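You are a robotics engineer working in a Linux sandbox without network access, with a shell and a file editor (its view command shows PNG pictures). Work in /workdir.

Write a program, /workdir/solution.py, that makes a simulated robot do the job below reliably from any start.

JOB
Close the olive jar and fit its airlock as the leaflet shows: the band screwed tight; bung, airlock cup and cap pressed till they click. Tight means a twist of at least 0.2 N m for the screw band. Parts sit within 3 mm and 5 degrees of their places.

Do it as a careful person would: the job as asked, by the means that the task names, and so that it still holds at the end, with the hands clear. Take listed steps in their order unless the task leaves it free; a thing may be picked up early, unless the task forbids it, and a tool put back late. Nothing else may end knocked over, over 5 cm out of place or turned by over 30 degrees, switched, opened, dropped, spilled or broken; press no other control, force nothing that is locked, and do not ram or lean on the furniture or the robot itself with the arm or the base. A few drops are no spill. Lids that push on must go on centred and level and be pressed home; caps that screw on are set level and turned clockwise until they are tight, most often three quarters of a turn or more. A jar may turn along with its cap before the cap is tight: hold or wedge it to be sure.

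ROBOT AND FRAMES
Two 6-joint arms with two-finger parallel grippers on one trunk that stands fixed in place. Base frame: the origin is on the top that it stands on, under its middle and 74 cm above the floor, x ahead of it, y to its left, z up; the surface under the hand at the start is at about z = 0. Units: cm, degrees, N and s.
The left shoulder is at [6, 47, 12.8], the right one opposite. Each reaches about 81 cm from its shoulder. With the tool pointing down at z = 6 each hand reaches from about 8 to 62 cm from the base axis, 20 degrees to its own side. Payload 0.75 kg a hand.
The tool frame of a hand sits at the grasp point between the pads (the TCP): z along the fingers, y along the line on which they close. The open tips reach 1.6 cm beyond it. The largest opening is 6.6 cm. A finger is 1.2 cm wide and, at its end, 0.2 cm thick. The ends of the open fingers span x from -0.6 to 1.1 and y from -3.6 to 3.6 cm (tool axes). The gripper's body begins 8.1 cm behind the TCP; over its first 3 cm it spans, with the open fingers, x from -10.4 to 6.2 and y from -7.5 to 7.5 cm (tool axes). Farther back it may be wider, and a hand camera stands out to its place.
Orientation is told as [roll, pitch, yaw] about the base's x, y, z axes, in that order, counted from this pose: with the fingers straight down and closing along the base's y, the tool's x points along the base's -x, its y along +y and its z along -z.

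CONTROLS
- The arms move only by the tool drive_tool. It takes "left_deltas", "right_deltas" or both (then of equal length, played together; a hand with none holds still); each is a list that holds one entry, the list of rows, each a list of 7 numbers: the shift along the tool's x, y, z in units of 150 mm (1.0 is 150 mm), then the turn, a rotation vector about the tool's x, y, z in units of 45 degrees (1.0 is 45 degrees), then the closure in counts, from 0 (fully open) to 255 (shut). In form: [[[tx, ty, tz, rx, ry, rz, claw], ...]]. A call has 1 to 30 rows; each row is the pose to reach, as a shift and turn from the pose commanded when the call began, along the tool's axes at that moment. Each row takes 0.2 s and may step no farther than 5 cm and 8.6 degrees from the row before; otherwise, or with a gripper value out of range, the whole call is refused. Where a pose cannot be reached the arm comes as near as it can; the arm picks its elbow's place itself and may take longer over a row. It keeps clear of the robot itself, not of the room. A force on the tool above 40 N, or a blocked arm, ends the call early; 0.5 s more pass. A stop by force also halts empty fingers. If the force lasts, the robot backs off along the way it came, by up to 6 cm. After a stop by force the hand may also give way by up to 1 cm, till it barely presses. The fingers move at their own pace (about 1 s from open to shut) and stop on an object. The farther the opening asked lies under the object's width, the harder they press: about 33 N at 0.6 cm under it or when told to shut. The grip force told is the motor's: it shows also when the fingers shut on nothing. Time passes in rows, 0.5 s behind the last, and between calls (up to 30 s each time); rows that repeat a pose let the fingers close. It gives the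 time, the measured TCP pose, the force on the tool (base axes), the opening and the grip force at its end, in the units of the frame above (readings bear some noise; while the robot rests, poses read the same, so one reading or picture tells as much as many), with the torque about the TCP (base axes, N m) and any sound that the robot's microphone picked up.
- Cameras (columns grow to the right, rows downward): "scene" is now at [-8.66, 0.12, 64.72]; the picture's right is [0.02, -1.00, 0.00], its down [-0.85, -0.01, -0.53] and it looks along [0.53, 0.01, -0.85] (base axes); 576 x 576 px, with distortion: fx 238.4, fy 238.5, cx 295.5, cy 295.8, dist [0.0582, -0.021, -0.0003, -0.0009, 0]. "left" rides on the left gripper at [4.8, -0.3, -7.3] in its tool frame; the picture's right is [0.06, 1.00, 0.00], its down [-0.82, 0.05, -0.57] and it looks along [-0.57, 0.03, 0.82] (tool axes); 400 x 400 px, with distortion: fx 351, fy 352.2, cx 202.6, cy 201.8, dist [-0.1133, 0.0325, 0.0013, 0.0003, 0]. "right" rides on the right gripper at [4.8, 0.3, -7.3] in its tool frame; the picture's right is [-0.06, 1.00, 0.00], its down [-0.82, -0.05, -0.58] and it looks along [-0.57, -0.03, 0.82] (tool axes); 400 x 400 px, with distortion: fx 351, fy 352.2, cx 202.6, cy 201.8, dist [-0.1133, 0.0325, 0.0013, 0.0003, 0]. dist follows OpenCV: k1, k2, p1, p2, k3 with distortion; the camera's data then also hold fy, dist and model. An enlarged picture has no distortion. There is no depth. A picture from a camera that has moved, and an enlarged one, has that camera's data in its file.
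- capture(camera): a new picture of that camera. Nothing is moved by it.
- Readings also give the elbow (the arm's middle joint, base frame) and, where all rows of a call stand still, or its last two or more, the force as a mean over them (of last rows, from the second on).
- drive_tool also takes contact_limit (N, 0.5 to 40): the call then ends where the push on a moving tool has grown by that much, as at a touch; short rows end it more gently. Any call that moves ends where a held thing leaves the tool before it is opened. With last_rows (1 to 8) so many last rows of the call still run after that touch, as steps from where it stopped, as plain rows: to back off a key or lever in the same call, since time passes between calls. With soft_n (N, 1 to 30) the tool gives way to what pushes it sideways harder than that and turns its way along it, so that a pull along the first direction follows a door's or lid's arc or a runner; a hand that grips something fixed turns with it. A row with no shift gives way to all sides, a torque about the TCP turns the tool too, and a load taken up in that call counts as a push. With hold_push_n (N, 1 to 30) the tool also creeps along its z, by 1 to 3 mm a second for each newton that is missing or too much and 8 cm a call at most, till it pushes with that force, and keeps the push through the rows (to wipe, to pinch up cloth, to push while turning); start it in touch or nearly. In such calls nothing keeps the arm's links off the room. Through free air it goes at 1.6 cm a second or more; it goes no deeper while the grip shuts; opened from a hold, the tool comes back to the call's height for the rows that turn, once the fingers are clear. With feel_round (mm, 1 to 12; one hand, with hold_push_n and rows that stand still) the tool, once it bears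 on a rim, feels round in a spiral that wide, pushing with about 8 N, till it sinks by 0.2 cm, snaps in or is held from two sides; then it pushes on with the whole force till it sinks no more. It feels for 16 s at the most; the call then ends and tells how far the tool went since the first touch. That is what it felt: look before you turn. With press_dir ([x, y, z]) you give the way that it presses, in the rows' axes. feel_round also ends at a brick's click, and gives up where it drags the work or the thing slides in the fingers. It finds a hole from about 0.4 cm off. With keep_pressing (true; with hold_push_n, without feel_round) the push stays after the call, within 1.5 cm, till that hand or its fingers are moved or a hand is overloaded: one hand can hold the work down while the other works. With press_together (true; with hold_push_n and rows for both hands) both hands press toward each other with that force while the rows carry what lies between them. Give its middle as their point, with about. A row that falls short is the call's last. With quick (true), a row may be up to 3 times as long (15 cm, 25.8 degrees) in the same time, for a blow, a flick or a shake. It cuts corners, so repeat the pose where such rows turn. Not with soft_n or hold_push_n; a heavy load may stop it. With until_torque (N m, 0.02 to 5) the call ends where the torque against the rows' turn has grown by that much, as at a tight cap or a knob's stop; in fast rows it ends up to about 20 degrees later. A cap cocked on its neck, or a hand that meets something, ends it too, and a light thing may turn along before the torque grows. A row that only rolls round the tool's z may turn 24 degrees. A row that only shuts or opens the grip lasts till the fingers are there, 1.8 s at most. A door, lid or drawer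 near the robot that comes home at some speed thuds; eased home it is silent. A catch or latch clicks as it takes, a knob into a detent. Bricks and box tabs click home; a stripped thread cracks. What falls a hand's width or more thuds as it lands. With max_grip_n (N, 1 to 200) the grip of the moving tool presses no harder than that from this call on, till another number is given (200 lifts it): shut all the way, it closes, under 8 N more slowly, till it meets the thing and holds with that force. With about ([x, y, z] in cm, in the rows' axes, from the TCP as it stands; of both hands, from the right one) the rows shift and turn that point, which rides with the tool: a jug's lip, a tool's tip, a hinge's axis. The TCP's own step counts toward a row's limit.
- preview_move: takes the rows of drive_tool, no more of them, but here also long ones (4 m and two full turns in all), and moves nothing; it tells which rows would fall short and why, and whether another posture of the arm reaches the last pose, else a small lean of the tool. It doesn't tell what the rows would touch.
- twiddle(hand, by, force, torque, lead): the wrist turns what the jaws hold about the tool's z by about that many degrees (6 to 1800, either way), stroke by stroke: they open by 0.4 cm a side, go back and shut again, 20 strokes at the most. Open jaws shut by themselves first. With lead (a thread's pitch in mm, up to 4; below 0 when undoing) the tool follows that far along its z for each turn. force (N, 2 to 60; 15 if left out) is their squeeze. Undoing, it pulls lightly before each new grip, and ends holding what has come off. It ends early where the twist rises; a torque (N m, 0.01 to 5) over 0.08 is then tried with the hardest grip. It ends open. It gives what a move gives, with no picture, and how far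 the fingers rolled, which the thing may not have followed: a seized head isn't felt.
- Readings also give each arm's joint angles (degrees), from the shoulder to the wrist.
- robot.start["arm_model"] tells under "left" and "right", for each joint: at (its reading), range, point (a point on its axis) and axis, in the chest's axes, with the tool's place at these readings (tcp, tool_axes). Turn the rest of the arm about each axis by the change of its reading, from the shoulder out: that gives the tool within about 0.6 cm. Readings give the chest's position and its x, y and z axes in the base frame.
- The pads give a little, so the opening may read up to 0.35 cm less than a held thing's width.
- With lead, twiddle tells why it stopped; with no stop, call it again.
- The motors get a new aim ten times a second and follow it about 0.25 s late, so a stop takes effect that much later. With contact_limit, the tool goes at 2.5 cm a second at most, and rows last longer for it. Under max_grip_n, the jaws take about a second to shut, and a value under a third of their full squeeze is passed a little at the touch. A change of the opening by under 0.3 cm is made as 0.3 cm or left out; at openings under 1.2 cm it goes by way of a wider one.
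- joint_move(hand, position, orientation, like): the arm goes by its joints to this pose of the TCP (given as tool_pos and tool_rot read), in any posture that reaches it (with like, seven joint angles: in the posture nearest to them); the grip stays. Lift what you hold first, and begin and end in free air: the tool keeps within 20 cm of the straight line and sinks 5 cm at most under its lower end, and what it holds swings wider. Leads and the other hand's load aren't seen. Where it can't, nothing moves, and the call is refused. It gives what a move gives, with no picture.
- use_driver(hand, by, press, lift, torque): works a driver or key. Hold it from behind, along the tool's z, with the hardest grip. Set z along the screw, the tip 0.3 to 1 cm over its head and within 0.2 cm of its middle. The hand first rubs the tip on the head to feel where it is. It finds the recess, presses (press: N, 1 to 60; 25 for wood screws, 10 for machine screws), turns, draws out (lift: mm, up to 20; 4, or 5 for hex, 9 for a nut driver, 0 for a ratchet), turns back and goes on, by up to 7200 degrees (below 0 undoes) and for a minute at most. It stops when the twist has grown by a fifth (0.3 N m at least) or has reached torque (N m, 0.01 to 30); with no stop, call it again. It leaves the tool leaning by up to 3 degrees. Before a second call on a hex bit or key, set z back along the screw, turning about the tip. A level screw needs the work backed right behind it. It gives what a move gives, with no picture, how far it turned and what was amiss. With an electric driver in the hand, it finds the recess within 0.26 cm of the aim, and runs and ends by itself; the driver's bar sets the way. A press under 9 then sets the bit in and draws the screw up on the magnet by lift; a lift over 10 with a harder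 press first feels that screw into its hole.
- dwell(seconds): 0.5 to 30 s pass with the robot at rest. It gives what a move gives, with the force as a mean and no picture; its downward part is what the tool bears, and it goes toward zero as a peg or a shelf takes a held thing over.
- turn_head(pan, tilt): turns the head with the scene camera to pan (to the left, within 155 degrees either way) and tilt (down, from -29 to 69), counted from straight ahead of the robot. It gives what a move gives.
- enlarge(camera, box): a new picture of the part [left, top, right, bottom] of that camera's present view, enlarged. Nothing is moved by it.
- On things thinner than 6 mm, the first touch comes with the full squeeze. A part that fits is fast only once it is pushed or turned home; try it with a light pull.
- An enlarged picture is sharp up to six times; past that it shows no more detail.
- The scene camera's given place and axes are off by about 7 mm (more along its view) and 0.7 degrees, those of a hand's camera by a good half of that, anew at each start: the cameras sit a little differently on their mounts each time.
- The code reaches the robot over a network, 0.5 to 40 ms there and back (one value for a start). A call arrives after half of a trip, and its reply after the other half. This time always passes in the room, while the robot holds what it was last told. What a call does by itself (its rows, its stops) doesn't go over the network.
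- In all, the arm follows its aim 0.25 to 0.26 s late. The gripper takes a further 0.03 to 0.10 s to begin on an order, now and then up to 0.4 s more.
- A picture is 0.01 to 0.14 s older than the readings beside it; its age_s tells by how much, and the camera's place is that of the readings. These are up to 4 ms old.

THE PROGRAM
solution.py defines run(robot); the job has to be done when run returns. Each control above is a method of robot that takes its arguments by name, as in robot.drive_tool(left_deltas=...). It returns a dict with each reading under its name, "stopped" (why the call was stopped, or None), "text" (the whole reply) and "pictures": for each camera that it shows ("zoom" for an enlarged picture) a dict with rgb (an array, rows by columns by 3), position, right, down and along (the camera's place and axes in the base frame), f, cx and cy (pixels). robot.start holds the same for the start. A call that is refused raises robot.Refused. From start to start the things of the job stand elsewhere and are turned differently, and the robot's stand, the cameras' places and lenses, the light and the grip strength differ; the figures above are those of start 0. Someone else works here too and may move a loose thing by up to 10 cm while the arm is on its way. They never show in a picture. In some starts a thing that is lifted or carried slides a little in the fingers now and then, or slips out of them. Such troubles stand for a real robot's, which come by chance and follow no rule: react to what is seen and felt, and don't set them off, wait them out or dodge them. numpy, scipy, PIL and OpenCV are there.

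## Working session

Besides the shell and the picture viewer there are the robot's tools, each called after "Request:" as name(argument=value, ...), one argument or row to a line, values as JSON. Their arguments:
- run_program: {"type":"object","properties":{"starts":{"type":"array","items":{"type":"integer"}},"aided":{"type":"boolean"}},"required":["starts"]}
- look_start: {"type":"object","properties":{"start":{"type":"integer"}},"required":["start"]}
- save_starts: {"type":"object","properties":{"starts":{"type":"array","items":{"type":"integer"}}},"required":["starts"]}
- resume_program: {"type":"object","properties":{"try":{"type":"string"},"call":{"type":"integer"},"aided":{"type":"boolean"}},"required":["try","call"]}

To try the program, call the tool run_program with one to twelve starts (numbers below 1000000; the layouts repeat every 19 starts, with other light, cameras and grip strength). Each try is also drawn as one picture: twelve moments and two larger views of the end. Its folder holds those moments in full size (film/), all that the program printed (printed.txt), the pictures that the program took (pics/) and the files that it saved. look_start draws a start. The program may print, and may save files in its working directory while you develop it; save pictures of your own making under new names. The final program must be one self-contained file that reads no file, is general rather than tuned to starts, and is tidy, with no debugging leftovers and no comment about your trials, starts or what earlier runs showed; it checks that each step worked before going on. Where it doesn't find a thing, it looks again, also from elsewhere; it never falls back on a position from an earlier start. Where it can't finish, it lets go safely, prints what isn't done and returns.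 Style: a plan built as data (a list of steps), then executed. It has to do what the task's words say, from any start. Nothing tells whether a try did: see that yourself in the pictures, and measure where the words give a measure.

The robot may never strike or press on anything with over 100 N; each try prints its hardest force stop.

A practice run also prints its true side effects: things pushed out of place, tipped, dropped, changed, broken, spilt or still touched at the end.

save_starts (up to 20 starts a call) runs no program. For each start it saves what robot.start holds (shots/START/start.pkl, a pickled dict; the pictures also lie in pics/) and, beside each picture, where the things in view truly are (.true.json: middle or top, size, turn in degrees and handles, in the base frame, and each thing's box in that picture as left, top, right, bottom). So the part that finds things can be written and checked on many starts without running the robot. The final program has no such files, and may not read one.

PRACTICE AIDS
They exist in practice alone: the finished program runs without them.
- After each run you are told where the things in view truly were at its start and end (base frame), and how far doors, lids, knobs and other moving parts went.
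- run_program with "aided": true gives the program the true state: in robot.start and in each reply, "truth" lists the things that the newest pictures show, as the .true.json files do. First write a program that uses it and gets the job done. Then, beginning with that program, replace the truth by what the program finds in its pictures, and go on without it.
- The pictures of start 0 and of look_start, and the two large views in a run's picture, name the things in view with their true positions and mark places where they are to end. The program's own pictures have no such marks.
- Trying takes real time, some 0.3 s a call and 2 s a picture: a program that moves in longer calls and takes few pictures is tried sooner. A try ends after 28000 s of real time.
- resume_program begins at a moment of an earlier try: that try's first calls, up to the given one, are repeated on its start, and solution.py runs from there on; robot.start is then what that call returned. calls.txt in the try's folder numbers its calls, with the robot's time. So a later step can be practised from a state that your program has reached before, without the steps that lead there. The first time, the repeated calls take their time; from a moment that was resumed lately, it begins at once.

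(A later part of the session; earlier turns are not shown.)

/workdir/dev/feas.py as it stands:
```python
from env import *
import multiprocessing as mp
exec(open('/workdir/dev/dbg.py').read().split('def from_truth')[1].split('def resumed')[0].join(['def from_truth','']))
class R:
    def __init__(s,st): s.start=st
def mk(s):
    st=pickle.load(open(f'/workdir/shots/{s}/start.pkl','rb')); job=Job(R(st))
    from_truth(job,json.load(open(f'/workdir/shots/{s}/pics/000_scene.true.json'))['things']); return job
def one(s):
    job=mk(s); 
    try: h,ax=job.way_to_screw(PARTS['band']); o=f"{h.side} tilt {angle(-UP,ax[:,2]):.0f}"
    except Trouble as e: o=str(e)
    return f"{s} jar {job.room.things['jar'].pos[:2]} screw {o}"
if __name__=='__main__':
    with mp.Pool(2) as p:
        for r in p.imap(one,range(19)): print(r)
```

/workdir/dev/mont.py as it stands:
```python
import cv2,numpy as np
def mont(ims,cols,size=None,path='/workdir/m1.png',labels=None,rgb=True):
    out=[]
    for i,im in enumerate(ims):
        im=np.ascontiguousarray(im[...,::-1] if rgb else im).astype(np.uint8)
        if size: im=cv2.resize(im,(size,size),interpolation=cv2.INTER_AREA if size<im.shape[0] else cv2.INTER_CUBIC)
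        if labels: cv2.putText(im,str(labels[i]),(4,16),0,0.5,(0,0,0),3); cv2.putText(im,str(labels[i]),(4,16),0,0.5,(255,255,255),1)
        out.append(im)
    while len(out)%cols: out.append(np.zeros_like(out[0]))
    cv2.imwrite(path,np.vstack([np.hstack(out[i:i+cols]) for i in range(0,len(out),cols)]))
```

```bash
cd /workdir && cat src/e_arm.py src/f_room.py
```

```text
# ---------------------------------------------------------------- the arms

TOOL_DOWN = np.diag([-1.0, 1.0, -1.0])
UPPER_ARM, FOREARM, HAND_LENGTH, WRIST_REACH = np.array([6.0, 0.0, 30.0]), 30.0, 20.0, 60.3
JOINT_LOW = np.array([-173.0, -102.0, 20.0, -173.0, 5.0, -173.0])
JOINT_HIGH = np.array([173.0, 68.0, 172.0, 173.0, 124.0, 173.0])
JOINT_SLACK = np.array([1.1, 2.8, 1.7, 1.5, 1.5, 1.5])
JOINT_STIFFNESS = np.array([43.0, 265.0, 227.0, 10.0, 37.0, 10.0])
SHOULDER, ELBOW = 1, 2
FULL_OPENING = 6.6


class Trouble(Exception):
    """Something did not go as it should."""


def confirmed(body, least=0.5):
    if body.support < least:
        raise Trouble(f"the {body.name} is not where it was expected")
    return body


def tool_axes(azimuth, tilt):
    """Fingers down, leaning by tilt towards the azimuth; they close across it, the camera trails."""
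    return turn((0, 0, azimuth)) @ turn((0, -tilt, 0)) @ TOOL_DOWN


def frame_round(pixels, size, least):
    """A square box inside the picture that holds the pixels."""
    low, high = np.clip(pixels.min(0), 0, size), np.clip(pixels.max(0), 0, size)
    side = int(np.clip((high - low).max(), least, size.min()))
    corner = np.clip((low + high - side) / 2, 0, size - side).astype(int)
    return [int(v) for v in (*corner, *(corner + side))]


class Arm:
    """Kinematics of one arm; lean is how the tool truly stands against its reading, in the arm's plane."""

    def __init__(self, side, shoulder):
        self.side, self.shoulder = side, np.array(shoulder, float)
        self.sense = -1.0 if side == "left" else 1.0
        self.lean = np.zeros(3)
        self.caution = 0.0              # more room that plans leave it, once it has fallen short of a pose

    def fall_short(self):
        self.caution = min(self.caution + 1.0, 3.0)
        raise Trouble(f"the {self.side} arm does not reach its goal")

    def plane(self, pos):
        return turn((0, 0, bearing(pos - self.shoulder)))

    def lean_at(self, pos):
        return turn(self.plane(pos) @ self.lean)

    def chain(self, q):
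        """Elbow, wrist, TCP, tool axes and the six joint axes."""
        waist = turn((0, 0, self.sense * q[0]))
        elbow = self.shoulder + waist @ turn((0, q[1], 0)) @ UPPER_ARM
        forearm = waist @ turn((0, q[1] + q[2], 0)) @ turn((0, 0, self.sense * q[3]))
        wrist = elbow + FOREARM * forearm[:, 2]
        axes = forearm @ turn((0, q[4], 0)) @ turn((0, 0, self.sense * q[5]))
        hinges = [self.sense * UP, waist[:, 1], waist[:, 1], self.sense * forearm[:, 2], forearm[:, 1],
                  self.sense * axes[:, 2]]
        tcp = wrist + HAND_LENGTH * axes[:, 2]
        return elbow, wrist, tcp, self.lean_at(tcp) @ axes, np.array(hinges)

    def forward(self, q):
        return self.chain(q)[2:4]

    def jacobian(self, q):
        """Shift (cm) and turn (degrees) of the TCP for a degree of each joint."""
        elbow, wrist, tcp, _, hinges = self.chain(q)
        pivots = np.array([self.shoulder, self.shoulder, elbow, wrist, wrist, wrist])
        return np.column_stack([np.radians(np.cross(hinges, tcp - pivots)), hinges]).T

    def reach(self, pos, axes):
        """From the shoulder to the wrist, as the readings have it."""
        return pos - HAND_LENGTH * self.lean_at(pos).T @ axes[:, 2] - self.shoulder

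    def inverse(self, pos, axes, spare=0.0):
        """Joint angles with the elbow up, or None unless the pose is in reach with so many cm to spare."""
        reach, axes = self.reach(pos, axes), self.lean_at(pos).T @ axes
        upper, distance = np.linalg.norm(UPPER_ARM), np.linalg.norm(reach)
        if not 5.0 < distance < WRIST_REACH - spare:
            return None
        crook = angle(UP, UPPER_ARM)
        bend = np.degrees(np.arccos((distance ** 2 - upper ** 2 - FOREARM ** 2) / (2 * upper * FOREARM)))
        lift = np.degrees(np.arccos((distance ** 2 + upper ** 2 - FOREARM ** 2) / (2 * upper * distance)))
        q = [self.sense * bearing(reach), angle(UP, reach) - lift - crook, bend + crook]
        rest = (turn((0, 0, bearing(reach))) @ turn((0, q[1] + q[2], 0))).T @ axes
        q += [self.sense * bearing(rest[:, 2]), angle(UP, rest[:, 2]), self.sense * bearing(rest[2] * (-1, 1, 0))]
        q, margin = np.array(q), min(3 * spare, 7.0)
        return q if np.all((q >= JOINT_LOW + margin) & (q <= JOINT_HIGH - margin)) else None

    def drawn_in(self, pos, axes, spare):
        """The pose, shifted level towards the shoulder if it is not in reach with so many cm to spare."""
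        reach = self.reach(pos, axes)
        most = np.sqrt(max((WRIST_REACH - spare) ** 2 - reach[2] ** 2, 0.0))
        return pos - max(sideways(reach) - most, 0.0) * unit(flat(reach)), axes

    def glide(self, pose, point, step, count, resting):
        """Poses that shift and turn a point of the tool by equal steps, as well as may be with some joints at rest.

        The big joints have so much friction that they would not follow small changes anyway."""
        q, poses = self.inverse(*pose), []
        if q is None:
            self.fall_short()
        lever, moving = (point - pose[0]) @ pose[1], np.delete(np.arange(6), resting)
        for _ in range(4 * count):
            axes, jacobian = self.forward(q)[1], self.jacobian(q)
            jacobian[:3] += np.radians(np.cross(jacobian[3:].T, axes @ lever).T)
            weight = np.diag([1.0, 1.0, 1.0 if len(moving) > 4 else 0.0, 0.0, 0.0, 0.0])
            weight[3:, 3:] = 0.1 * (np.eye(3) - 0.95 * np.outer(axes[:, 1], axes[:, 1]))
            q[moving] += np.linalg.lstsq(weight @ jacobian[:, moving], weight @ step / 4, rcond=1e-4)[0]
            poses.append(self.forward(q))
        return poses[3::4]

    def reaching(self, point, axes, at=(0.0, 0.0, 0.0)):
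        """A pose that has the point at that place of the tool's frame, tilted as little as the arm needs."""
        for tilt in sorted(range(-30, 64, 3), key=abs):
            tilted = turn(-tilt * self.plane(point)[:, 1]) @ axes
            if self.inverse(point - tilted @ at, tilted, 2.5) is not None:
                return point - tilted @ at, tilted
        return point - axes @ at, axes


def line(start, goal, step):
    """Poses along the straight way between two poses."""
    shift, rotation = goal[0] - start[0], turn_vector(goal[1] @ start[1].T)
    count = int(max(np.linalg.norm(shift) / step, np.linalg.norm(rotation) / min(7.0, 5 * step))) + 1
    return [(start[0] + shift * k / count, turn(rotation * k / count) @ start[1]) for k in range(1, count + 1)]


class Hand(Arm):
    """One arm with its gripper and camera; load is what it holds, in the tool's frame."""

    def __init__(self, link, side):
        start = link.robot.start
        super().__init__(side, np.add(start["arm_model"][side]["point"][1], start["chest position"]))
        self.link, self.claw, self.load = link, 0.0, None
        self.strain = np.zeros(6)
        self.camera = View(start["pictures"][side])
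        self.camera.eye = (self.camera.eye - self.pos) @ self.axes
        self.camera.axes = self.axes.T @ self.camera.axes
        self.mount, self.calibrated = np.zeros(3), False
        rest = flat(self.shoulder) + (22.0, 4.0 * self.sense, 32.0)
        self.home = rest, tool_axes(bearing(rest - self.shoulder), 0.0)

    def reading(self, name):
        return self.link.state[f"{self.side}_{name}"]

    @property
    def pos(self):
        return np.array(self.reading("tool_pos"), float)

    @property
    def read_axes(self):
        return Rotation.from_euler("xyz", self.reading("tool_rot"), degrees=True).as_matrix() @ TOOL_DOWN

    @property
    def axes(self):
        return self.lean_at(self.pos) @ self.read_axes

    @property
    def pose(self):
        return self.pos, self.axes

    @property
    def joints(self):
        return np.delete(np.array(self.reading("joint angles"), float), 2)

    @property
    def opening(self):
        return float(self.reading("grip_width"))

    @property
    def parked(self):
        return np.linalg.norm(self.pos - self.home[0]) < 4.0

    @property
    def held(self):
        return self.load and self.load.moved(self.pos, self.axes, np.zeros(3))

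    @held.setter
    def held(self, body):
        self.load = body and body.moved(-self.pos, self.axes.T, self.pos)

    # -- moving

    def play(self, poses, **options):
        """Run through poses, told against the present reading; gives the last reply.

        The arm is never stretched out fully, for its elbow could swing through and stay there."""
        now, *reaches = (np.linalg.norm(self.reach(*pose)) for pose in (self.pose, *poses))
        if max(reaches) > max(now + 0.1, WRIST_REACH - 0.6):
            self.fall_short()
        poses = [(self.pos, self.read_axes)] + [(pos, self.lean_at(pos).T @ axes) for pos, axes in poses]
        for first in range(0, len(poses) - 1, 30):
            pos, axes = poses[first]
            rows = [[*(axes.T @ (p - pos) / 15.0), *(turn_vector(axes.T @ a) / 45.0), self.claw]
                    for p, a in poses[first + 1:first + 31]]
            reply = self.link.call("drive_tool", **{self.side + "_deltas": [np.array(rows).tolist()]}, **options)
            if reply["stopped"]:
                self.strain[:] = 0.0
                if "left the tool" in reply["stopped"]:
                    self.load = None
                    raise Trouble(f"the {self.side} hand has lost what it held")
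                if not {"contact_limit", "until_torque", "feel_round"} & set(options):
                    raise Trouble(f"the {self.side} arm {reply['stopped']}")
                break
            if "out of reach" in reply["text"]:
                self.fall_short()
        return reply

    def shift(self, shift, step=1.5, **options):
        return self.play(line(self.pose, (self.pos + shift, self.axes), step), **options)

    def stroke(self, pos, axes):
        """Come down on a pose with every joint sliding the same way each time, so that friction repeats."""
        q = self.inverse(pos, axes)
        jacobian = self.jacobian(self.joints if q is None else q)
        way = np.where(np.linalg.lstsq(jacobian, np.r_[-UP, 0, 0, 0], rcond=1e-3)[0] < -0.5, -1.0, 1.0)
        way[SHOULDER] = 1.0
        way[3] = -1.0 if jacobian[:3, 0] @ jacobian[:3, 3] > 0 else 1.0
        back = -jacobian @ (way * JOINT_SLACK)
        high = self.drawn_in(pos + flat(back[:3]) + max(back[2], 2.0) * UP, turn(back[3:]) @ axes, 1.5)
        self.play(line(self.pose, high, 2.5) + [high] + line(high, (pos, axes), 0.8))

    def settle(self, pos, axes, within):
        """Stroke until the reading is that near to the pose, sideways."""
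        for _ in range(6):
            self.stroke(pos, axes)
            if sideways(pos - self.pos) < within and abs(pos[2] - self.pos[2]) < 0.5:
                break
            within *= 1.15

    def bear_down(self, depth, force=0.0):
        """Go straight down, then wind up the soft joints just so that they push straight down with a force."""
        down, count = np.r_[-UP, 0, 0, 0], int(abs(depth) / 0.35) + 1
        rising = np.linalg.lstsq(self.jacobian(self.joints), down, rcond=1e-3)[0][SHOULDER] < 0
        point = self.held.middle if self.load else self.fingers().middle
        way = self.glide(self.pose, point, down * depth / count, count, [SHOULDER] if rising else [])
        q = self.inverse(*way[-1])
        q = self.joints if q is None else q
        torque = np.degrees(self.jacobian(q)[2]) / 100.0 * -force
        aim = q + np.degrees(torque / JOINT_STIFFNESS)
        self.play(way + line(way[-1], self.forward(aim), 0.5))
        self.strain += aim - self.joints

    def nudge(self, shift):
        """Shift the tool by a few mm, adding to the command until the joints' friction gives way."""
        goal = self.pos + shift
        for _ in range(8):
            if (goal - self.pos) @ unit(shift) > 0.04:
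                self.shift(0.6 * flat(goal - self.pos), 0.1)

    def feel(self, width):
        """Push down lightly and feel round in a spiral of so many mm until the tool sinks."""
        self.play([self.pose] * 2, hold_push_n=5.0, feel_round=width, press_dir=(-UP @ self.read_axes).tolist())

    def twist(self, point, degrees, torque):
        """Turn clockwise about a point, up to a torque; gives how far it went and whether it met that torque."""
        before = bearing(self.axes[:, 1])
        way = self.glide(self.pose, point, np.r_[0, 0, 0, -UP * degrees / 30], 30, [SHOULDER, ELBOW])
        stopped = self.play(way, until_torque=torque)["stopped"]
        return (before - bearing(self.axes[:, 1]) + 90.0) % 360.0 - 90.0, "torque grew" in (stopped or "")

    def ease(self):
        """Take back what the command has gone beyond the touch."""
        pos, axes = self.forward(self.joints - self.strain)
        self.strain[:] = 0.0
        self.play(line(self.pose, self.drawn_in(pos + 0.3 * UP, axes, 1.0), 0.8))

    def retreat(self):
        """Get clear of whatever the hand is at, as well as the arm can."""
        with suppress(Trouble):
            if not self.load:
                self.let_go(0.6)
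        with suppress(Trouble):
            self.ease()
        with suppress(Trouble):
            rise = np.clip(35.0 - self.pos[2], 0.0, 4.0) * UP
            self.play(line(self.pose, self.reaching(*self.drawn_in(self.pos + rise, self.axes, 2.6)), 1.5))

    def grip(self, opening, force=200.0):
        self.claw = float(np.clip(255.0 * (1 - opening / FULL_OPENING), 0, 255))
        self.play([self.pose] * 2, max_grip_n=force)

    def let_go(self, by):
        self.load = None
        self.grip(min(self.opening + by, FULL_OPENING))

    # -- looking

    def fingers(self):
        return Fingers(self.pos, self.axes, self.opening)

    def view(self, points=None):
        """A picture from the hand, enlarged round the given points."""
        box = None
        if points is not None:
            box = frame_round(self.camera.project((points - self.pos) @ self.axes - self.mount), self.camera.size, 100)
        view = View(self.link.picture(self.side, box), self.camera.white)
        lean = self.lean_at(self.pos)
        view.eye = self.pos + lean @ (view.eye - self.pos) + self.axes @ self.mount
        view.axes = lean @ view.axes
        view.fingers = self.fingers().shadows(view)
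        return view

    def calibrate(self):
        """Learn the camera's colour cast from the table, and its true place from the open fingers."""
        view = self.view()
        self.camera.white = view.white = table_white(view)
        found = fit(view, self.fingers(), 1.8, 2.5, 0.5)
        if found.support > 0.6:
            self.mount -= (found.pos - self.pos) @ self.axes
        self.calibrated = True

    def refit_load(self, view, others=()):
        """Measure anew how the part sits in the fingers, in which it may have given way, slid or swung."""
        pads, hinge = self.pos + (FINGER_TIP - 0.4) * self.axes[:, 2], self.axes[:, 1]
        ovals, bulge = SHAPES[self.load.name].ovals, np.cross(hinge, self.held.axis)
        if len(ovals) > 1:
            give = 0.55 * np.outer(bulge, bulge) - np.outer(hinge, hinge)
            shapes = [replace(self.held, squash=np.eye(3) + oval * give) for oval in ovals]
            self.held = max(shapes, key=lambda body: fit(view, body, 0.7, 0.5, 3.0, others).support)
        guesses = [self.held.moved(0.0, turn(swung * hinge), pads) for swung in (0, 13, -13, 26, -26, 40, -40)]
        body = best_fit(view, guesses, 0.7, 8.0, others)
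        if np.linalg.norm(body.middle - self.held.middle) > 2.5:
            raise Trouble(f"the {body.name} is not in the {self.side} hand")
        self.held = confirmed(body, 0.35 if fill(view, body, others) > 0.8 else 0.55)
        return self.held

    def level(self, body):
        """Learn the tool's lean from a body that is known to rest as usual; gives the body set right."""
        correction = swing(body.axis, slanted(SHAPES[body.parts[0][0]].rests[0], bearing(body.axis)))
        self.lean += correction @ self.plane(self.pos)
        return body.moved(0.0, turn(correction), self.pos)


class Link:
    """The robot, with its latest readings."""

    def __init__(self, robot):
        self.robot, self.state, self.clicks = robot, dict(robot.start), 0
        self.hands = [Hand(self, side) for side in ("left", "right")]

    def call(self, name, **arguments):
        try:
            reply = getattr(self.robot, name)(**arguments)
        except self.robot.Refused as refusal:
            raise Trouble(f"the robot refused: {refusal}") from refusal
        self.state.update(reply)
        self.clicks += any(text.startswith("heard") and "snap" in text for text in reply["text"].splitlines())
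        return reply

    def picture(self, camera, box=None):
        if box is None:
            return self.call("capture", camera=camera)["pictures"][camera]
        return self.call("enlarge", camera=camera, box=box)["pictures"]["zoom"]


# ---------------------------------------------------------------- the room

def block(*spans):
    """Points that fill a box."""
    lines = [np.linspace(low, high, int((high - low) / 3.0) + 2) for low, high in spans]
    return np.stack(np.meshgrid(*lines), -1).reshape(-1, 3)


GRIPPER_BODY = np.vstack([block((-3.5, 3.5), (-7.5, 7.5), (-13.5, -8.1)), block((-10.4, -4), (-2.5, 2.5), (-13, -8.1)),
                          block((3, 6.4), (-1.6, 1.6), (-11, -6.5)), block((-3, 3), (-3.5, 3.5), (-23, -15))])
SAFE = 2.2


class Room:
    """What stands on the table; obstacles are upright columns, as rows of x, y, radius and top."""

    def __init__(self, hands):
        self.things, self.fixtures, self.stack_top = {}, np.zeros((0, 4)), SHAPES["jar"].height
        self.in_vain = []               # where hands have gone for a part since one was last taken
        self.robot = np.array([(0, 0, 6, 3), (0, 0, 2.8, 70)]
                              + [(*hand.shoulder[:2], *size) for hand in hands for size in ((10, 2), (8, 20))])

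    def on_table(self, point, radius):
        """Whether a thing of that radius can stand there."""
        apart = np.linalg.norm(self.robot[:, :2] - point[:2], axis=1) - self.robot[:, 2]
        return bool(apart.min() > radius and -8.0 < point[0] < 62.0 and abs(point[1]) < 58.0)

    def plausible(self, body):
        """Whether a part can lie there: on the table, and not where hands have gone for it in vain again and again."""
        visits = sum(sideways(body.middle - place) < 2.0 for place in self.in_vain)
        return self.on_table(body.middle, -2.0) and visits < 3

    def columns(self, without, caution):
        rows = []
        for name, body in self.things.items():
            if name in without:
                continue
            if name == "jar":
                rows += [(*body.pos[:2], *size) for size in ((5.75, 12.5), (4.6, 14.2), (3.0, self.stack_top))]
            else:
                low, high = body.span
                top = np.ptp(body.hull()[:, 2]) if body.loose else body.hull()[:, 2].max()
                rows += [(*body.at(z)[:2], body.radius, top) for z in (low + 0.5, (low + high) / 2, high - 0.5)]
        return np.vstack([self.robot + (0, 0, caution, 0), self.fixtures, np.reshape(rows, (-1, 4))])

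    def gaps(self, points, without=(), caution=0.0):
        """The distance from each point to the nearest obstacle."""
        columns = self.columns(without, caution)
        aside = np.linalg.norm(points[:, None, :2] - columns[:, :2], axis=2) - columns[:, 2]
        above = points[:, 2:] - columns[:, 3]
        return np.where((aside > 0) & (above > 0), np.hypot(aside, above), np.maximum(aside, above)).min(1)

    def clearance(self, hand, pose, opening=FULL_OPENING, touched=(), load=None, sag=0.0, margin=0.0):
        """How freely the arm stands at a pose, SAFE being just enough; the fingers may touch some things."""
        q = hand.inverse(*pose)
        if q is None:
            return -np.inf
        elbow, wrist = hand.chain(q)[:2]
        pose = (pose[0] - sag * UP, pose[1])
        body = pose[0] + GRIPPER_BODY @ pose[1].T
        fingers = Fingers(*pose, opening)
        ends = [fingers.corner(side, x, 1, back) for side in (1, -1) for x in (1, -1) for back in (0, 1.5, 3, 5, 7)]
        if load is not None:
            ends += list(pose[0] + load.hull() @ pose[1].T)
        things = min(self.gaps(body, (), hand.caution).min(), self.gaps(np.array(ends), touched).min() + 1.5,
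                     self.gaps(np.linspace(elbow, wrist, 8)).min() - 3.5)
        return min(things - margin, 2 * body[:, 2].min() - 0.6)

    def route(self, hand, goal):
        """A free way for the hand: up, over by its joints, if need be drawn in to its shoulder, and down."""
        def freedom(poses, sag=0.0):
            return min(self.clearance(hand, pose, hand.opening, load=hand.load, sag=sag) for pose in poses)

        best, most = None, -np.inf
        for drawn, level in product((0.0, 7.0), (10.0, 16.0, 22.0, 27.0, 32.0, 37.0)):
            ends = [hand.reaching(pos + max(level - pos[2], 0.0) * UP, axes) for pos, axes in (hand.pose, goal)]
            via = [(pos + drawn * unit(flat(hand.shoulder - pos)), axes) for pos, axes in ends]
            stops = [hand.inverse(*pose) for pose in (ends[0], *via, ends[1])]
            if any(q is None for q in stops):
                continue
            joints = np.vstack([np.linspace(a, b, int(max(abs(b - a)) / 1.5) + 2) for a, b in zip(stops, stops[1:])])
            over = [ends[0], *thinned([hand.forward(q) for q in joints]), ends[1]]
            up, down = line(hand.pose, ends[0], 3.0), line(ends[1], goal, 3.0)
            rising = freedom(up)
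            free = min(freedom(over, 3.5), freedom(down), SAFE if rising >= freedom([hand.pose]) - 0.3 else rising)
            if free > most + 0.1 * drawn:
                best, most = up + over + down, free
            if most > SAFE - 0.5:
                break
        if most < 0.0:
            raise Trouble(f"there is no free way for the {hand.side} arm")
        return best


def thinned(poses):
    """As few of the poses as the robot's longest step allows."""
    kept = [poses[0]]
    for pose, (pos, axes) in zip(poses[1:], poses[2:]):
        if np.linalg.norm(pos - kept[-1][0]) > 4.2 or np.linalg.norm(turn_vector(axes @ kept[-1][1].T)) > 8.0:
            kept.append(pose)
    return kept[1:] + poses[-1:]
```

View /workdir/runs/054_start63/pics/004_scene.png

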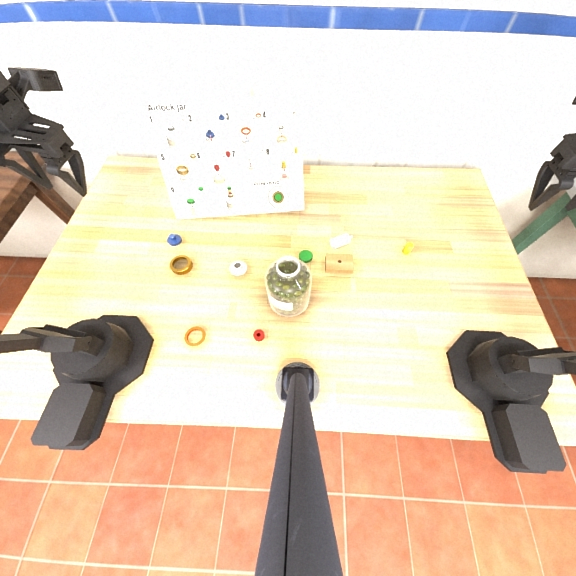

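View /workdir/runs/054_start63/pics/005_zoom.png

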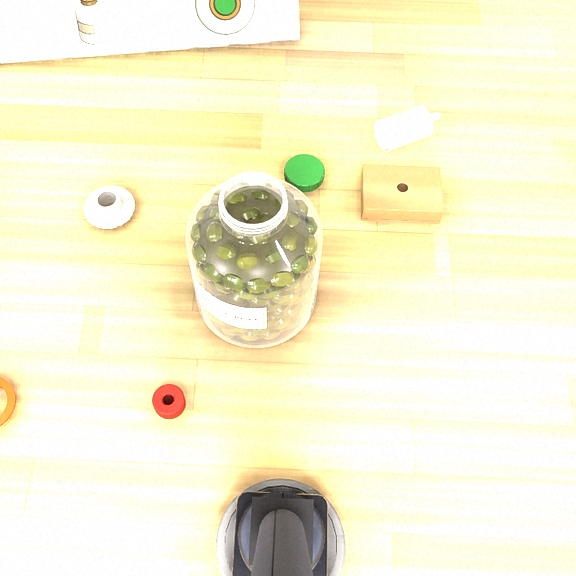

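```bash
cd /workdir && cat dev/env.py; cat dev/sh.py; ls dev shots | head -80; cat runs/054_start63/pics/004_scene.json
```

```text
import glob,pickle,json,sys,time
for f in sorted(glob.glob('/workdir/src/[a-y]_*.py')): exec(compile(open(f).read(),f,'exec'),globals())
from mont import mont
np.set_printoptions(precision=2, suppress=True, linewidth=160)
def rpy2R(r): return Rotation.from_euler('xyz',r,degrees=True).as_matrix()@np.diag([-1.,1,-1])
def draw(view,models,im=None,k=1,others=()):
    im=view.rgb.copy() if im is None else im
    if k!=1: im=cv2.resize(im,None,fx=k,fy=k,interpolation=cv2.INTER_CUBIC)
    for m in models:
        e=m.edges(view,[o for o in others if o is not m])
        for p,s in zip(view.project(e.points),np.abs(e.side).max(0) if len(e.points) else []):
            cv2.circle(im,tuple(np.int32(((p+.5)*k-.5)*16)),12,(0,255,255) if s else (255,0,255),-1,cv2.LINE_AA,4)
    return im
def crop(view,body,im,k=1,m=1.25):
    px=view.project(body.hull()); c=((px.min(0)+px.max(0))/2+.5)*k; s=int((px.max(0)-px.min(0)).max()*m*k)
    return cv2.getRectSubPix(im,(s,s),tuple(float(x) for x in c))
KEY={'olive jar':'jar','stoneware weight':'weight','rubber seal':'seal','lid with a hole':'lid','airlock float':'float','screw band':'band','rubber bung':'bung','airlock cup':'cup','airlock cap':'cap','airlock holder':'holder','leaflet':'leaflet'}
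def truth(s): return {KEY[t['name']]:t for t in json.load(open(f'/workdir/shots/{s%19}/pics/000_scene.true.json'))['things']}
def last(n=-1): return sorted(glob.glob('/workdir/runs/*'))[n]
def load(d=None):
    out=pickle.load(open((d or last())+'/saved.pkl','rb'))
    for s in out:
        v=View.__new__(View); v.__dict__.update(s['view']); s['view']=v
        for k,b in s.items():
            if isinstance(b,dict) and 'parts' in b: s[k]=Body(**b)
            elif k=='others': s[k]=[Body(**o) for o in b]
            elif isinstance(b,dict) and 'opening' in b: s[k]=Fingers(**b)
    return out
def wrap(d): return (np.asarray(d)+180.)%360.-180.
"""sh.py [s=400] [-r] RUN_START:n,n,n ... : show fits"""
from env import *
a=sys.argv[1:]; raw='-r' in a; guess='-g' in a; a=[x for x in a if x[0]!='-']; size=400
if a[0].startswith('s='): size=int(a.pop(0)[2:])
ims=[];lab=[]
for x in a:
    d,ns=x.split(':'); r,st=d.split('_'); S=load(f'/workdir/runs/{int(r):03d}_start{st}')
    for i in map(int,ns.split(',')):
        s=S[i]; v=s['view']; ms=([s['guess' if guess else 'body']] if 'body' in s else [])+s.get('others',[])
        k=2 if size>450 else 1
        ims.append(v.rgb if raw else draw(v,ms,k=k,others=s.get('others',[]))); lab.append(f"{d}:{i} {s['tag']} {ms[0].support if ms else 0:.2f}")
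mont(ims,min(len(ims),1600//size),size,labels=lab)
dev:
dbg.py
dbgroute.py
e1.py
e10.py
e2.py
e3.py
e4.py
e5.py
e6.py
e7.py
e8.py
e9.py
ed.py
env.py
feas.py
fin.sh
full.py
lib0.py
mk.sh
mont.py
p1.py
p2.py
p3.py
p4.py
p5.py
p6.py
p7.py
prof.py
sh.py
sim.py
sq.py
t1.py
t10.py
t11.py
t12.py
t13.py
t14.py
t15.py
t16.py
t17.py
t18.py
t19.py
t2.py
t20.py
t21.py
t22.py
t23.py
t24.py
t25.py
t26.py
t27.py
t28.py
t29.py
t3.py
t30.py
t31.py
t32.py
t33.py
t34.py
t35.py
t36.py
t37.py
t38.py
t4.py
t5.py
t6.py
t7.py
t8.py
t9.py
t_far.py
t_moved.py
t_push.py
t_re.py
t_sc.py
x_bung.py
x_flip.py
x_float.py
x_jm.py
x_looks.py
{"position": [-9.26, 0.23, 64.14], "right": [0.0354, -0.9994, 0.0], "down": [-0.887, -0.0314, -0.4608], "along": [0.4605, 0.0163, -0.8875], "f": 257.1, "cx": 295.5, "cy": 295.8, "fy": 257.3, "dist": [0.0582, -0.021, -0.0003, -0.0009, 0], "model": "radial", "age_s": 0.049}
```

Request:
save_starts(
  starts=[63,100,101,102,103,104,105,106,107,108,109,110,111,112,113,114,115,116,117,118],
)

```text
shots/63: start.pkl, pics/000_scene.true.json, pics/000_right.true.json, pics/000_left.true.json
shots/100: start.pkl, pics/000_scene.true.json, pics/000_right.true.json, pics/000_left.true.json
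shots/101: start.pkl, pics/000_scene.true.json, pics/000_right.true.json, pics/000_left.true.json
shots/102: start.pkl, pics/000_scene.true.json, pics/000_right.true.json, pics/000_left.true.json
shots/103: start.pkl, pics/000_scene.true.json, pics/000_right.true.json, pics/000_left.true.json
shots/104: start.pkl, pics/000_scene.true.json, pics/000_right.true.json, pics/000_left.true.json
shots/105: start.pkl, pics/000_scene.true.json, pics/000_right.true.json, pics/000_left.true.json
shots/106: start.pkl, pics/000_scene.true.json, pics/000_right.true.json, pics/000_left.true.json
shots/107: start.pkl, pics/000_scene.true.json, pics/000_right.true.json, pics/000_left.true.json
shots/108: start.pkl, pics/000_scene.true.json, pics/000_right.true.json, pics/000_left.true.json
shots/109: start.pkl, pics/000_scene.true.json, pics/000_right.true.json, pics/000_left.true.json
shots/110: start.pkl, pics/000_scene.true.json, pics/000_right.true.json, pics/000_left.true.json
shots/111: start.pkl, pics/000_scene.true.json, pics/000_right.true.json, pics/000_left.true.json
shots/112: start.pkl, pics/000_scene.true.json, pics/000_right.true.json, pics/000_left.true.json
shots/113: start.pkl, pics/000_scene.true.json, pics/000_right.true.json, pics/000_left.true.json
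shots/114: start.pkl, pics/000_scene.true.json, pics/000_right.true.json, pics/000_left.true.json
shots/115: start.pkl, pics/000_scene.true.json, pics/000_right.true.json, pics/000_left.true.json
shots/116: start.pkl, pics/000_scene.true.json, pics/000_right.true.json, pics/000_left.true.json
shots/117: start.pkl, pics/000_scene.true.json, pics/000_right.true.json, pics/000_left.true.json
shots/118: start.pkl, pics/000_scene.true.json, pics/000_right.true.json, pics/000_left.true.json
```

```bash
cd /workdir && ls shots; cat dev/t_sc.py; ls runs | wc -l; du -sh runs; df -h /workdir | tail -1
```

```text
0
1
10
100
101
102
103
104
105
106
107
108
109
11
110
111
112
113
114
115
116
117
118
12
13
14
15
16
17
18
19
2
20
21
22
23
24
25
26
27
28
29
3
30
31
32
33
34
35
36
37
38
4
5
6
63
7
8
9
from feas import *
def desc(job):
    job.room.stack_top=18.3
    try: h,ax=job.way_to_screw(PARTS['band'])
    except Trouble: return 'NO'
    return f"{h.side} tilt {angle(-UP,ax[:,2]):.0f} skew {wrap(bearing(ax[:,1])-90-50-bearing(job.jar.pos-h.shoulder)):.0f}"
for s in range(19): print(s,desc(mk(s)),end=' | ')
print()
for s,p in ((3,(36.36,8.56)),(10,(10.6,-4.5)),(12,(8.8,-7.1)),(13,(44,12)),(7,(43,12))):
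    job=mk(s); job.jar.pos=np.array([*p,0.]); print(s,p,desc(job))
167
11G	runs
/dev/vda        252G   12G   70G  15% /
```

Request:
save_starts(
  starts=[119,120,121,122,123,124,125,126,127,128,129,130,131,132,133,134,135,136,137,138],
)

```text
shots/119: start.pkl, pics/000_scene.true.json, pics/000_right.true.json, pics/000_left.true.json
shots/120: start.pkl, pics/000_scene.true.json, pics/000_right.true.json, pics/000_left.true.json
shots/121: start.pkl, pics/000_scene.true.json, pics/000_right.true.json, pics/000_left.true.json
shots/122: start.pkl, pics/000_scene.true.json, pics/000_right.true.json, pics/000_left.true.json
shots/123: start.pkl, pics/000_scene.true.json, pics/000_right.true.json, pics/000_left.true.json
shots/124: start.pkl, pics/000_scene.true.json, pics/000_right.true.json, pics/000_left.true.json
shots/125: start.pkl, pics/000_scene.true.json, pics/000_right.true.json, pics/000_left.true.json
shots/126: start.pkl, pics/000_scene.true.json, pics/000_right.true.json, pics/000_left.true.json
shots/127: start.pkl, pics/000_scene.true.json, pics/000_right.true.json, pics/000_left.true.json
shots/128: start.pkl, pics/000_scene.true.json, pics/000_right.true.json, pics/000_left.true.json
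shots/129: start.pkl, pics/000_scene.true.json, pics/000_right.true.json, pics/000_left.true.json
shots/130: start.pkl, pics/000_scene.true.json, pics/000_right.true.json, pics/000_left.true.json
shots/131: start.pkl, pics/000_scene.true.json, pics/000_right.true.json, pics/000_left.true.json
shots/132: start.pkl, pics/000_scene.true.json, pics/000_right.true.json, pics/000_left.true.json
shots/133: start.pkl, pics/000_scene.true.json, pics/000_right.true.json, pics/000_left.true.json
shots/134: start.pkl, pics/000_scene.true.json, pics/000_right.true.json, pics/000_left.true.json
shots/135: start.pkl, pics/000_scene.true.json, pics/000_right.true.json, pics/000_left.true.json
shots/136: start.pkl, pics/000_scene.true.json, pics/000_right.true.json, pics/000_left.true.json
shots/137: start.pkl, pics/000_scene.true.json, pics/000_right.true.json, pics/000_left.true.json
shots/138: start.pkl, pics/000_scene.true.json, pics/000_right.true.json, pics/000_left.true.json
```

Request:
save_starts(
  starts=[139,140,141,142,143,144,145,146,147,148,149,150,151,152,153,154,155,156,157,158],
)

```text
shots/139: start.pkl, pics/000_scene.true.json, pics/000_right.true.json, pics/000_left.true.json
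shots/140: start.pkl, pics/000_scene.true.json, pics/000_right.true.json, pics/000_left.true.json
shots/141: start.pkl, pics/000_scene.true.json, pics/000_right.true.json, pics/000_left.true.json
shots/142: start.pkl, pics/000_scene.true.json, pics/000_right.true.json, pics/000_left.true.json
shots/143: start.pkl, pics/000_scene.true.json, pics/000_right.true.json, pics/000_left.true.json
shots/144: start.pkl, pics/000_scene.true.json, pics/000_right.true.json, pics/000_left.true.json
shots/145: start.pkl, pics/000_scene.true.json, pics/000_right.true.json, pics/000_left.true.json
shots/146: start.pkl, pics/000_scene.true.json, pics/000_right.true.json, pics/000_left.true.json
shots/147: start.pkl, pics/000_scene.true.json, pics/000_right.true.json, pics/000_left.true.json
shots/148: start.pkl, pics/000_scene.true.json, pics/000_right.true.json, pics/000_left.true.json
shots/149: start.pkl, pics/000_scene.true.json, pics/000_right.true.json, pics/000_left.true.json
shots/150: start.pkl, pics/000_scene.true.json, pics/000_right.true.json, pics/000_left.true.json
shots/151: start.pkl, pics/000_scene.true.json, pics/000_right.true.json, pics/000_left.true.json
shots/152: start.pkl, pics/000_scene.true.json, pics/000_right.true.json, pics/000_left.true.json
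shots/153: start.pkl, pics/000_scene.true.json, pics/000_right.true.json, pics/000_left.true.json
shots/154: start.pkl, pics/000_scene.true.json, pics/000_right.true.json, pics/000_left.true.json
shots/155: start.pkl, pics/000_scene.true.json, pics/000_right.true.json, pics/000_left.true.json
shots/156: start.pkl, pics/000_scene.true.json, pics/000_right.true.json, pics/000_left.true.json
shots/157: start.pkl, pics/000_scene.true.json, pics/000_right.true.json, pics/000_left.true.json
shots/158: start.pkl, pics/000_scene.true.json, pics/000_right.true.json, pics/000_left.true.json
```

Request:
save_starts(
  starts=[159,160,161,162,163,164,165,166,167,168,169,170,171,172,173,174,175,176,177,178],
)

```text
shots/159: start.pkl, pics/000_scene.true.json, pics/000_right.true.json, pics/000_left.true.json
shots/160: start.pkl, pics/000_scene.true.json, pics/000_right.true.json, pics/000_left.true.json
shots/161: start.pkl, pics/000_scene.true.json, pics/000_right.true.json, pics/000_left.true.json
shots/162: start.pkl, pics/000_scene.true.json, pics/000_right.true.json, pics/000_left.true.json
shots/163: start.pkl, pics/000_scene.true.json, pics/000_right.true.json, pics/000_left.true.json
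shots/164: start.pkl, pics/000_scene.true.json, pics/000_right.true.json, pics/000_left.true.json
shots/165: start.pkl, pics/000_scene.true.json, pics/000_right.true.json, pics/000_left.true.json
shots/166: start.pkl, pics/000_scene.true.json, pics/000_right.true.json, pics/000_left.true.json
shots/167: start.pkl, pics/000_scene.true.json, pics/000_right.true.json, pics/000_left.true.json
shots/168: start.pkl, pics/000_scene.true.json, pics/000_right.true.json, pics/000_left.true.json
shots/169: start.pkl, pics/000_scene.true.json, pics/000_right.true.json, pics/000_left.true.json
shots/170: start.pkl, pics/000_scene.true.json, pics/000_right.true.json, pics/000_left.true.json
shots/171: start.pkl, pics/000_scene.true.json, pics/000_right.true.json, pics/000_left.true.json
shots/172: start.pkl, pics/000_scene.true.json, pics/000_right.true.json, pics/000_left.true.json
shots/173: start.pkl, pics/000_scene.true.json, pics/000_right.true.json, pics/000_left.true.json
shots/174: start.pkl, pics/000_scene.true.json, pics/000_right.true.json, pics/000_left.true.json
shots/175: start.pkl, pics/000_scene.true.json, pics/000_right.true.json, pics/000_left.true.json
shots/176: start.pkl, pics/000_scene.true.json, pics/000_right.true.json, pics/000_left.true.json
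shots/177: start.pkl, pics/000_scene.true.json, pics/000_right.true.json, pics/000_left.true.json
shots/178: start.pkl, pics/000_scene.true.json, pics/000_right.true.json, pics/000_left.true.json
```

Request:
save_starts(
  starts=[179,180,181,182,183,184,185,186,187,188,189,190,191,192,193,194,195,196,197,198],
)

```text
shots/179: start.pkl, pics/000_scene.true.json, pics/000_right.true.json, pics/000_left.true.json
shots/180: start.pkl, pics/000_scene.true.json, pics/000_right.true.json, pics/000_left.true.json
shots/181: start.pkl, pics/000_scene.true.json, pics/000_right.true.json, pics/000_left.true.json
shots/182: start.pkl, pics/000_scene.true.json, pics/000_right.true.json, pics/000_left.true.json
shots/183: start.pkl, pics/000_scene.true.json, pics/000_right.true.json, pics/000_left.true.json
shots/184: start.pkl, pics/000_scene.true.json, pics/000_right.true.json, pics/000_left.true.json
shots/185: start.pkl, pics/000_scene.true.json, pics/000_right.true.json, pics/000_left.true.json
shots/186: start.pkl, pics/000_scene.true.json, pics/000_right.true.json, pics/000_left.true.json
shots/187: start.pkl, pics/000_scene.true.json, pics/000_right.true.json, pics/000_left.true.json
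shots/188: start.pkl, pics/000_scene.true.json, pics/000_right.true.json, pics/000_left.true.json
shots/189: start.pkl, pics/000_scene.true.json, pics/000_right.true.json, pics/000_left.true.json
shots/190: start.pkl, pics/000_scene.true.json, pics/000_right.true.json, pics/000_left.true.json
shots/191: start.pkl, pics/000_scene.true.json, pics/000_right.true.json, pics/000_left.true.json
shots/192: start.pkl, pics/000_scene.true.json, pics/000_right.true.json, pics/000_left.true.json
shots/193: start.pkl, pics/000_scene.true.json, pics/000_right.true.json, pics/000_left.true.json
shots/194: start.pkl, pics/000_scene.true.json, pics/000_right.true.json, pics/000_left.true.json
shots/195: start.pkl, pics/000_scene.true.json, pics/000_right.true.json, pics/000_left.true.json
shots/196: start.pkl, pics/000_scene.true.json, pics/000_right.true.json, pics/000_left.true.json
shots/197: start.pkl, pics/000_scene.true.json, pics/000_right.true.json, pics/000_left.true.json
shots/198: start.pkl, pics/000_scene.true.json, pics/000_right.true.json, pics/000_left.true.json
```

Request:
save_starts(
  starts=[199,200,201,202,203,204,205,206,207,208,209,210,211,212,213,214,215,216,217,218],
)

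```text
shots/199: start.pkl, pics/000_scene.true.json, pics/000_right.true.json, pics/000_left.true.json
shots/200: start.pkl, pics/000_scene.true.json, pics/000_right.true.json, pics/000_left.true.json
shots/201: start.pkl, pics/000_scene.true.json, pics/000_right.true.json, pics/000_left.true.json
shots/202: start.pkl, pics/000_scene.true.json, pics/000_right.true.json, pics/000_left.true.json
shots/203: start.pkl, pics/000_scene.true.json, pics/000_right.true.json, pics/000_left.true.json
shots/204: start.pkl, pics/000_scene.true.json, pics/000_right.true.json, pics/000_left.true.json
shots/205: start.pkl, pics/000_scene.true.json, pics/000_right.true.json, pics/000_left.true.json
shots/206: start.pkl, pics/000_scene.true.json, pics/000_right.true.json, pics/000_left.true.json
shots/207: start.pkl, pics/000_scene.true.json, pics/000_right.true.json, pics/000_left.true.json
shots/208: start.pkl, pics/000_scene.true.json, pics/000_right.true.json, pics/000_left.true.json
shots/209: start.pkl, pics/000_scene.true.json, pics/000_right.true.json, pics/000_left.true.json
shots/210: start.pkl, pics/000_scene.true.json, pics/000_right.true.json, pics/000_left.true.json
shots/211: start.pkl, pics/000_scene.true.json, pics/000_right.true.json, pics/000_left.true.json
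shots/212: start.pkl, pics/000_scene.true.json, pics/000_right.true.json, pics/000_left.true.json
shots/213: start.pkl, pics/000_scene.true.json, pics/000_right.true.json, pics/000_left.true.json
shots/214: start.pkl, pics/000_scene.true.json, pics/000_right.true.json, pics/000_left.true.json
shots/215: start.pkl, pics/000_scene.true.json, pics/000_right.true.json, pics/000_left.true.json
shots/216: start.pkl, pics/000_scene.true.json, pics/000_right.true.json, pics/000_left.true.json
shots/217: start.pkl, pics/000_scene.true.json, pics/000_right.true.json, pics/000_left.true.json
shots/218: start.pkl, pics/000_scene.true.json, pics/000_right.true.json, pics/000_left.true.json
```

Request:
save_starts(
  starts=[219,220,221,222,223,224,225,226,227,228,229,230,231,232,233,234,235,236,237,238],
)

```text
shots/219: start.pkl, pics/000_scene.true.json, pics/000_right.true.json, pics/000_left.true.json
shots/220: start.pkl, pics/000_scene.true.json, pics/000_right.true.json, pics/000_left.true.json
shots/221: start.pkl, pics/000_scene.true.json, pics/000_right.true.json, pics/000_left.true.json
shots/222: start.pkl, pics/000_scene.true.json, pics/000_right.true.json, pics/000_left.true.json
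shots/223: start.pkl, pics/000_scene.true.json, pics/000_right.true.json, pics/000_left.true.json
shots/224: start.pkl, pics/000_scene.true.json, pics/000_right.true.json, pics/000_left.true.json
shots/225: start.pkl, pics/000_scene.true.json, pics/000_right.true.json, pics/000_left.true.json
shots/226: start.pkl, pics/000_scene.true.json, pics/000_right.true.json, pics/000_left.true.json
shots/227: start.pkl, pics/000_scene.true.json, pics/000_right.true.json, pics/000_left.true.json
shots/228: start.pkl, pics/000_scene.true.json, pics/000_right.true.json, pics/000_left.true.json
shots/229: start.pkl, pics/000_scene.true.json, pics/000_right.true.json, pics/000_left.true.json
shots/230: start.pkl, pics/000_scene.true.json, pics/000_right.true.json, pics/000_left.true.json
shots/231: start.pkl, pics/000_scene.true.json, pics/000_right.true.json, pics/000_left.true.json
shots/232: start.pkl, pics/000_scene.true.json, pics/000_right.true.json, pics/000_left.true.json
shots/233: start.pkl, pics/000_scene.true.json, pics/000_right.true.json, pics/000_left.true.json
shots/234: start.pkl, pics/000_scene.true.json, pics/000_right.true.json, pics/000_left.true.json
shots/235: start.pkl, pics/000_scene.true.json, pics/000_right.true.json, pics/000_left.true.json
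shots/236: start.pkl, pics/000_scene.true.json, pics/000_right.true.json, pics/000_left.true.json
shots/237: start.pkl, pics/000_scene.true.json, pics/000_right.true.json, pics/000_left.true.json
shots/238: start.pkl, pics/000_scene.true.json, pics/000_right.true.json, pics/000_left.true.json
```

Request:
save_starts(
  starts=[239,240,241,242,243,244,245,246,247,248,249,250,251,252,253,254,255,256,257,258],
)

```text
shots/239: start.pkl, pics/000_scene.true.json, pics/000_right.true.json, pics/000_left.true.json
shots/240: start.pkl, pics/000_scene.true.json, pics/000_right.true.json, pics/000_left.true.json
shots/241: start.pkl, pics/000_scene.true.json, pics/000_right.true.json, pics/000_left.true.json
shots/242: start.pkl, pics/000_scene.true.json, pics/000_right.true.json, pics/000_left.true.json
shots/243: start.pkl, pics/000_scene.true.json, pics/000_right.true.json, pics/000_left.true.json
shots/244: start.pkl, pics/000_scene.true.json, pics/000_right.true.json, pics/000_left.true.json
shots/245: start.pkl, pics/000_scene.true.json, pics/000_right.true.json, pics/000_left.true.json
shots/246: start.pkl, pics/000_scene.true.json, pics/000_right.true.json, pics/000_left.true.json
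shots/247: start.pkl, pics/000_scene.true.json, pics/000_right.true.json, pics/000_left.true.json
shots/248: start.pkl, pics/000_scene.true.json, pics/000_right.true.json, pics/000_left.true.json
shots/249: start.pkl, pics/000_scene.true.json, pics/000_right.true.json, pics/000_left.true.json
shots/250: start.pkl, pics/000_scene.true.json, pics/000_right.true.json, pics/000_left.true.json
shots/251: start.pkl, pics/000_scene.true.json, pics/000_right.true.json, pics/000_left.true.json
shots/252: start.pkl, pics/000_scene.true.json, pics/000_right.true.json, pics/000_left.true.json
shots/253: start.pkl, pics/000_scene.true.json, pics/000_right.true.json, pics/000_left.true.json
shots/254: start.pkl, pics/000_scene.true.json, pics/000_right.true.json, pics/000_left.true.json
shots/255: start.pkl, pics/000_scene.true.json, pics/000_right.true.json, pics/000_left.true.json
shots/256: start.pkl, pics/000_scene.true.json, pics/000_right.true.json, pics/000_left.true.json
shots/257: start.pkl, pics/000_scene.true.json, pics/000_right.true.json, pics/000_left.true.json
shots/258: start.pkl, pics/000_scene.true.json, pics/000_right.true.json, pics/000_left.true.json
```

Request:
save_starts(
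  starts=[259,260,261,262,263,264,265,266,267,268,269,270,271,272,273,274,275,276,277,278],
)

```text
shots/259: start.pkl, pics/000_scene.true.json, pics/000_right.true.json, pics/000_left.true.json
shots/260: start.pkl, pics/000_scene.true.json, pics/000_right.true.json, pics/000_left.true.json
shots/261: start.pkl, pics/000_scene.true.json, pics/000_right.true.json, pics/000_left.true.json
shots/262: start.pkl, pics/000_scene.true.json, pics/000_right.true.json, pics/000_left.true.json
shots/263: start.pkl, pics/000_scene.true.json, pics/000_right.true.json, pics/000_left.true.json
shots/264: start.pkl, pics/000_scene.true.json, pics/000_right.true.json, pics/000_left.true.json
shots/265: start.pkl, pics/000_scene.true.json, pics/000_right.true.json, pics/000_left.true.json
shots/266: start.pkl, pics/000_scene.true.json, pics/000_right.true.json, pics/000_left.true.json
shots/267: start.pkl, pics/000_scene.true.json, pics/000_right.true.json, pics/000_left.true.json
shots/268: start.pkl, pics/000_scene.true.json, pics/000_right.true.json, pics/000_left.true.json
shots/269: start.pkl, pics/000_scene.true.json, pics/000_right.true.json, pics/000_left.true.json
shots/270: start.pkl, pics/000_scene.true.json, pics/000_right.true.json, pics/000_left.true.json
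shots/271: start.pkl, pics/000_scene.true.json, pics/000_right.true.json, pics/000_left.true.json
shots/272: start.pkl, pics/000_scene.true.json, pics/000_right.true.json, pics/000_left.true.json
shots/273: start.pkl, pics/000_scene.true.json, pics/000_right.true.json, pics/000_left.true.json
shots/274: start.pkl, pics/000_scene.true.json, pics/000_right.true.json, pics/000_left.true.json
shots/275: start.pkl, pics/000_scene.true.json, pics/000_right.true.json, pics/000_left.true.json
shots/276: start.pkl, pics/000_scene.true.json, pics/000_right.true.json, pics/000_left.true.json
shots/277: start.pkl, pics/000_scene.true.json, pics/000_right.true.json, pics/000_left.true.json
shots/278: start.pkl, pics/000_scene.true.json, pics/000_right.true.json, pics/000_left.true.json
```

Request:
save_starts(
  starts=[279,280,281,282,283,284,285,286,287,288,289,290,291,292,293,294,295,296,297,298],
)

```text
shots/279: start.pkl, pics/000_scene.true.json, pics/000_right.true.json, pics/000_left.true.json
shots/280: start.pkl, pics/000_scene.true.json, pics/000_right.true.json, pics/000_left.true.json
shots/281: start.pkl, pics/000_scene.true.json, pics/000_right.true.json, pics/000_left.true.json
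shots/282: start.pkl, pics/000_scene.true.json, pics/000_right.true.json, pics/000_left.true.json
shots/283: start.pkl, pics/000_scene.true.json, pics/000_right.true.json, pics/000_left.true.json
shots/284: start.pkl, pics/000_scene.true.json, pics/000_right.true.json, pics/000_left.true.json
shots/285: start.pkl, pics/000_scene.true.json, pics/000_right.true.json, pics/000_left.true.json
shots/286: start.pkl, pics/000_scene.true.json, pics/000_right.true.json, pics/000_left.true.json
shots/287: start.pkl, pics/000_scene.true.json, pics/000_right.true.json, pics/000_left.true.json
shots/288: start.pkl, pics/000_scene.true.json, pics/000_right.true.json, pics/000_left.true.json
shots/289: start.pkl, pics/000_scene.true.json, pics/000_right.true.json, pics/000_left.true.json
shots/290: start.pkl, pics/000_scene.true.json, pics/000_right.true.json, pics/000_left.true.json
shots/291: start.pkl, pics/000_scene.true.json, pics/000_right.true.json, pics/000_left.true.json
shots/292: start.pkl, pics/000_scene.true.json, pics/000_right.true.json, pics/000_left.true.json
shots/293: start.pkl, pics/000_scene.true.json, pics/000_right.true.json, pics/000_left.true.json
shots/294: start.pkl, pics/000_scene.true.json, pics/000_right.true.json, pics/000_left.true.json
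shots/295: start.pkl, pics/000_scene.true.json, pics/000_right.true.json, pics/000_left.true.json
shots/296: start.pkl, pics/000_scene.true.json, pics/000_right.true.json, pics/000_left.true.json
shots/297: start.pkl, pics/000_scene.true.json, pics/000_right.true.json, pics/000_left.true.json
shots/298: start.pkl, pics/000_scene.true.json, pics/000_right.true.json, pics/000_left.true.json
```

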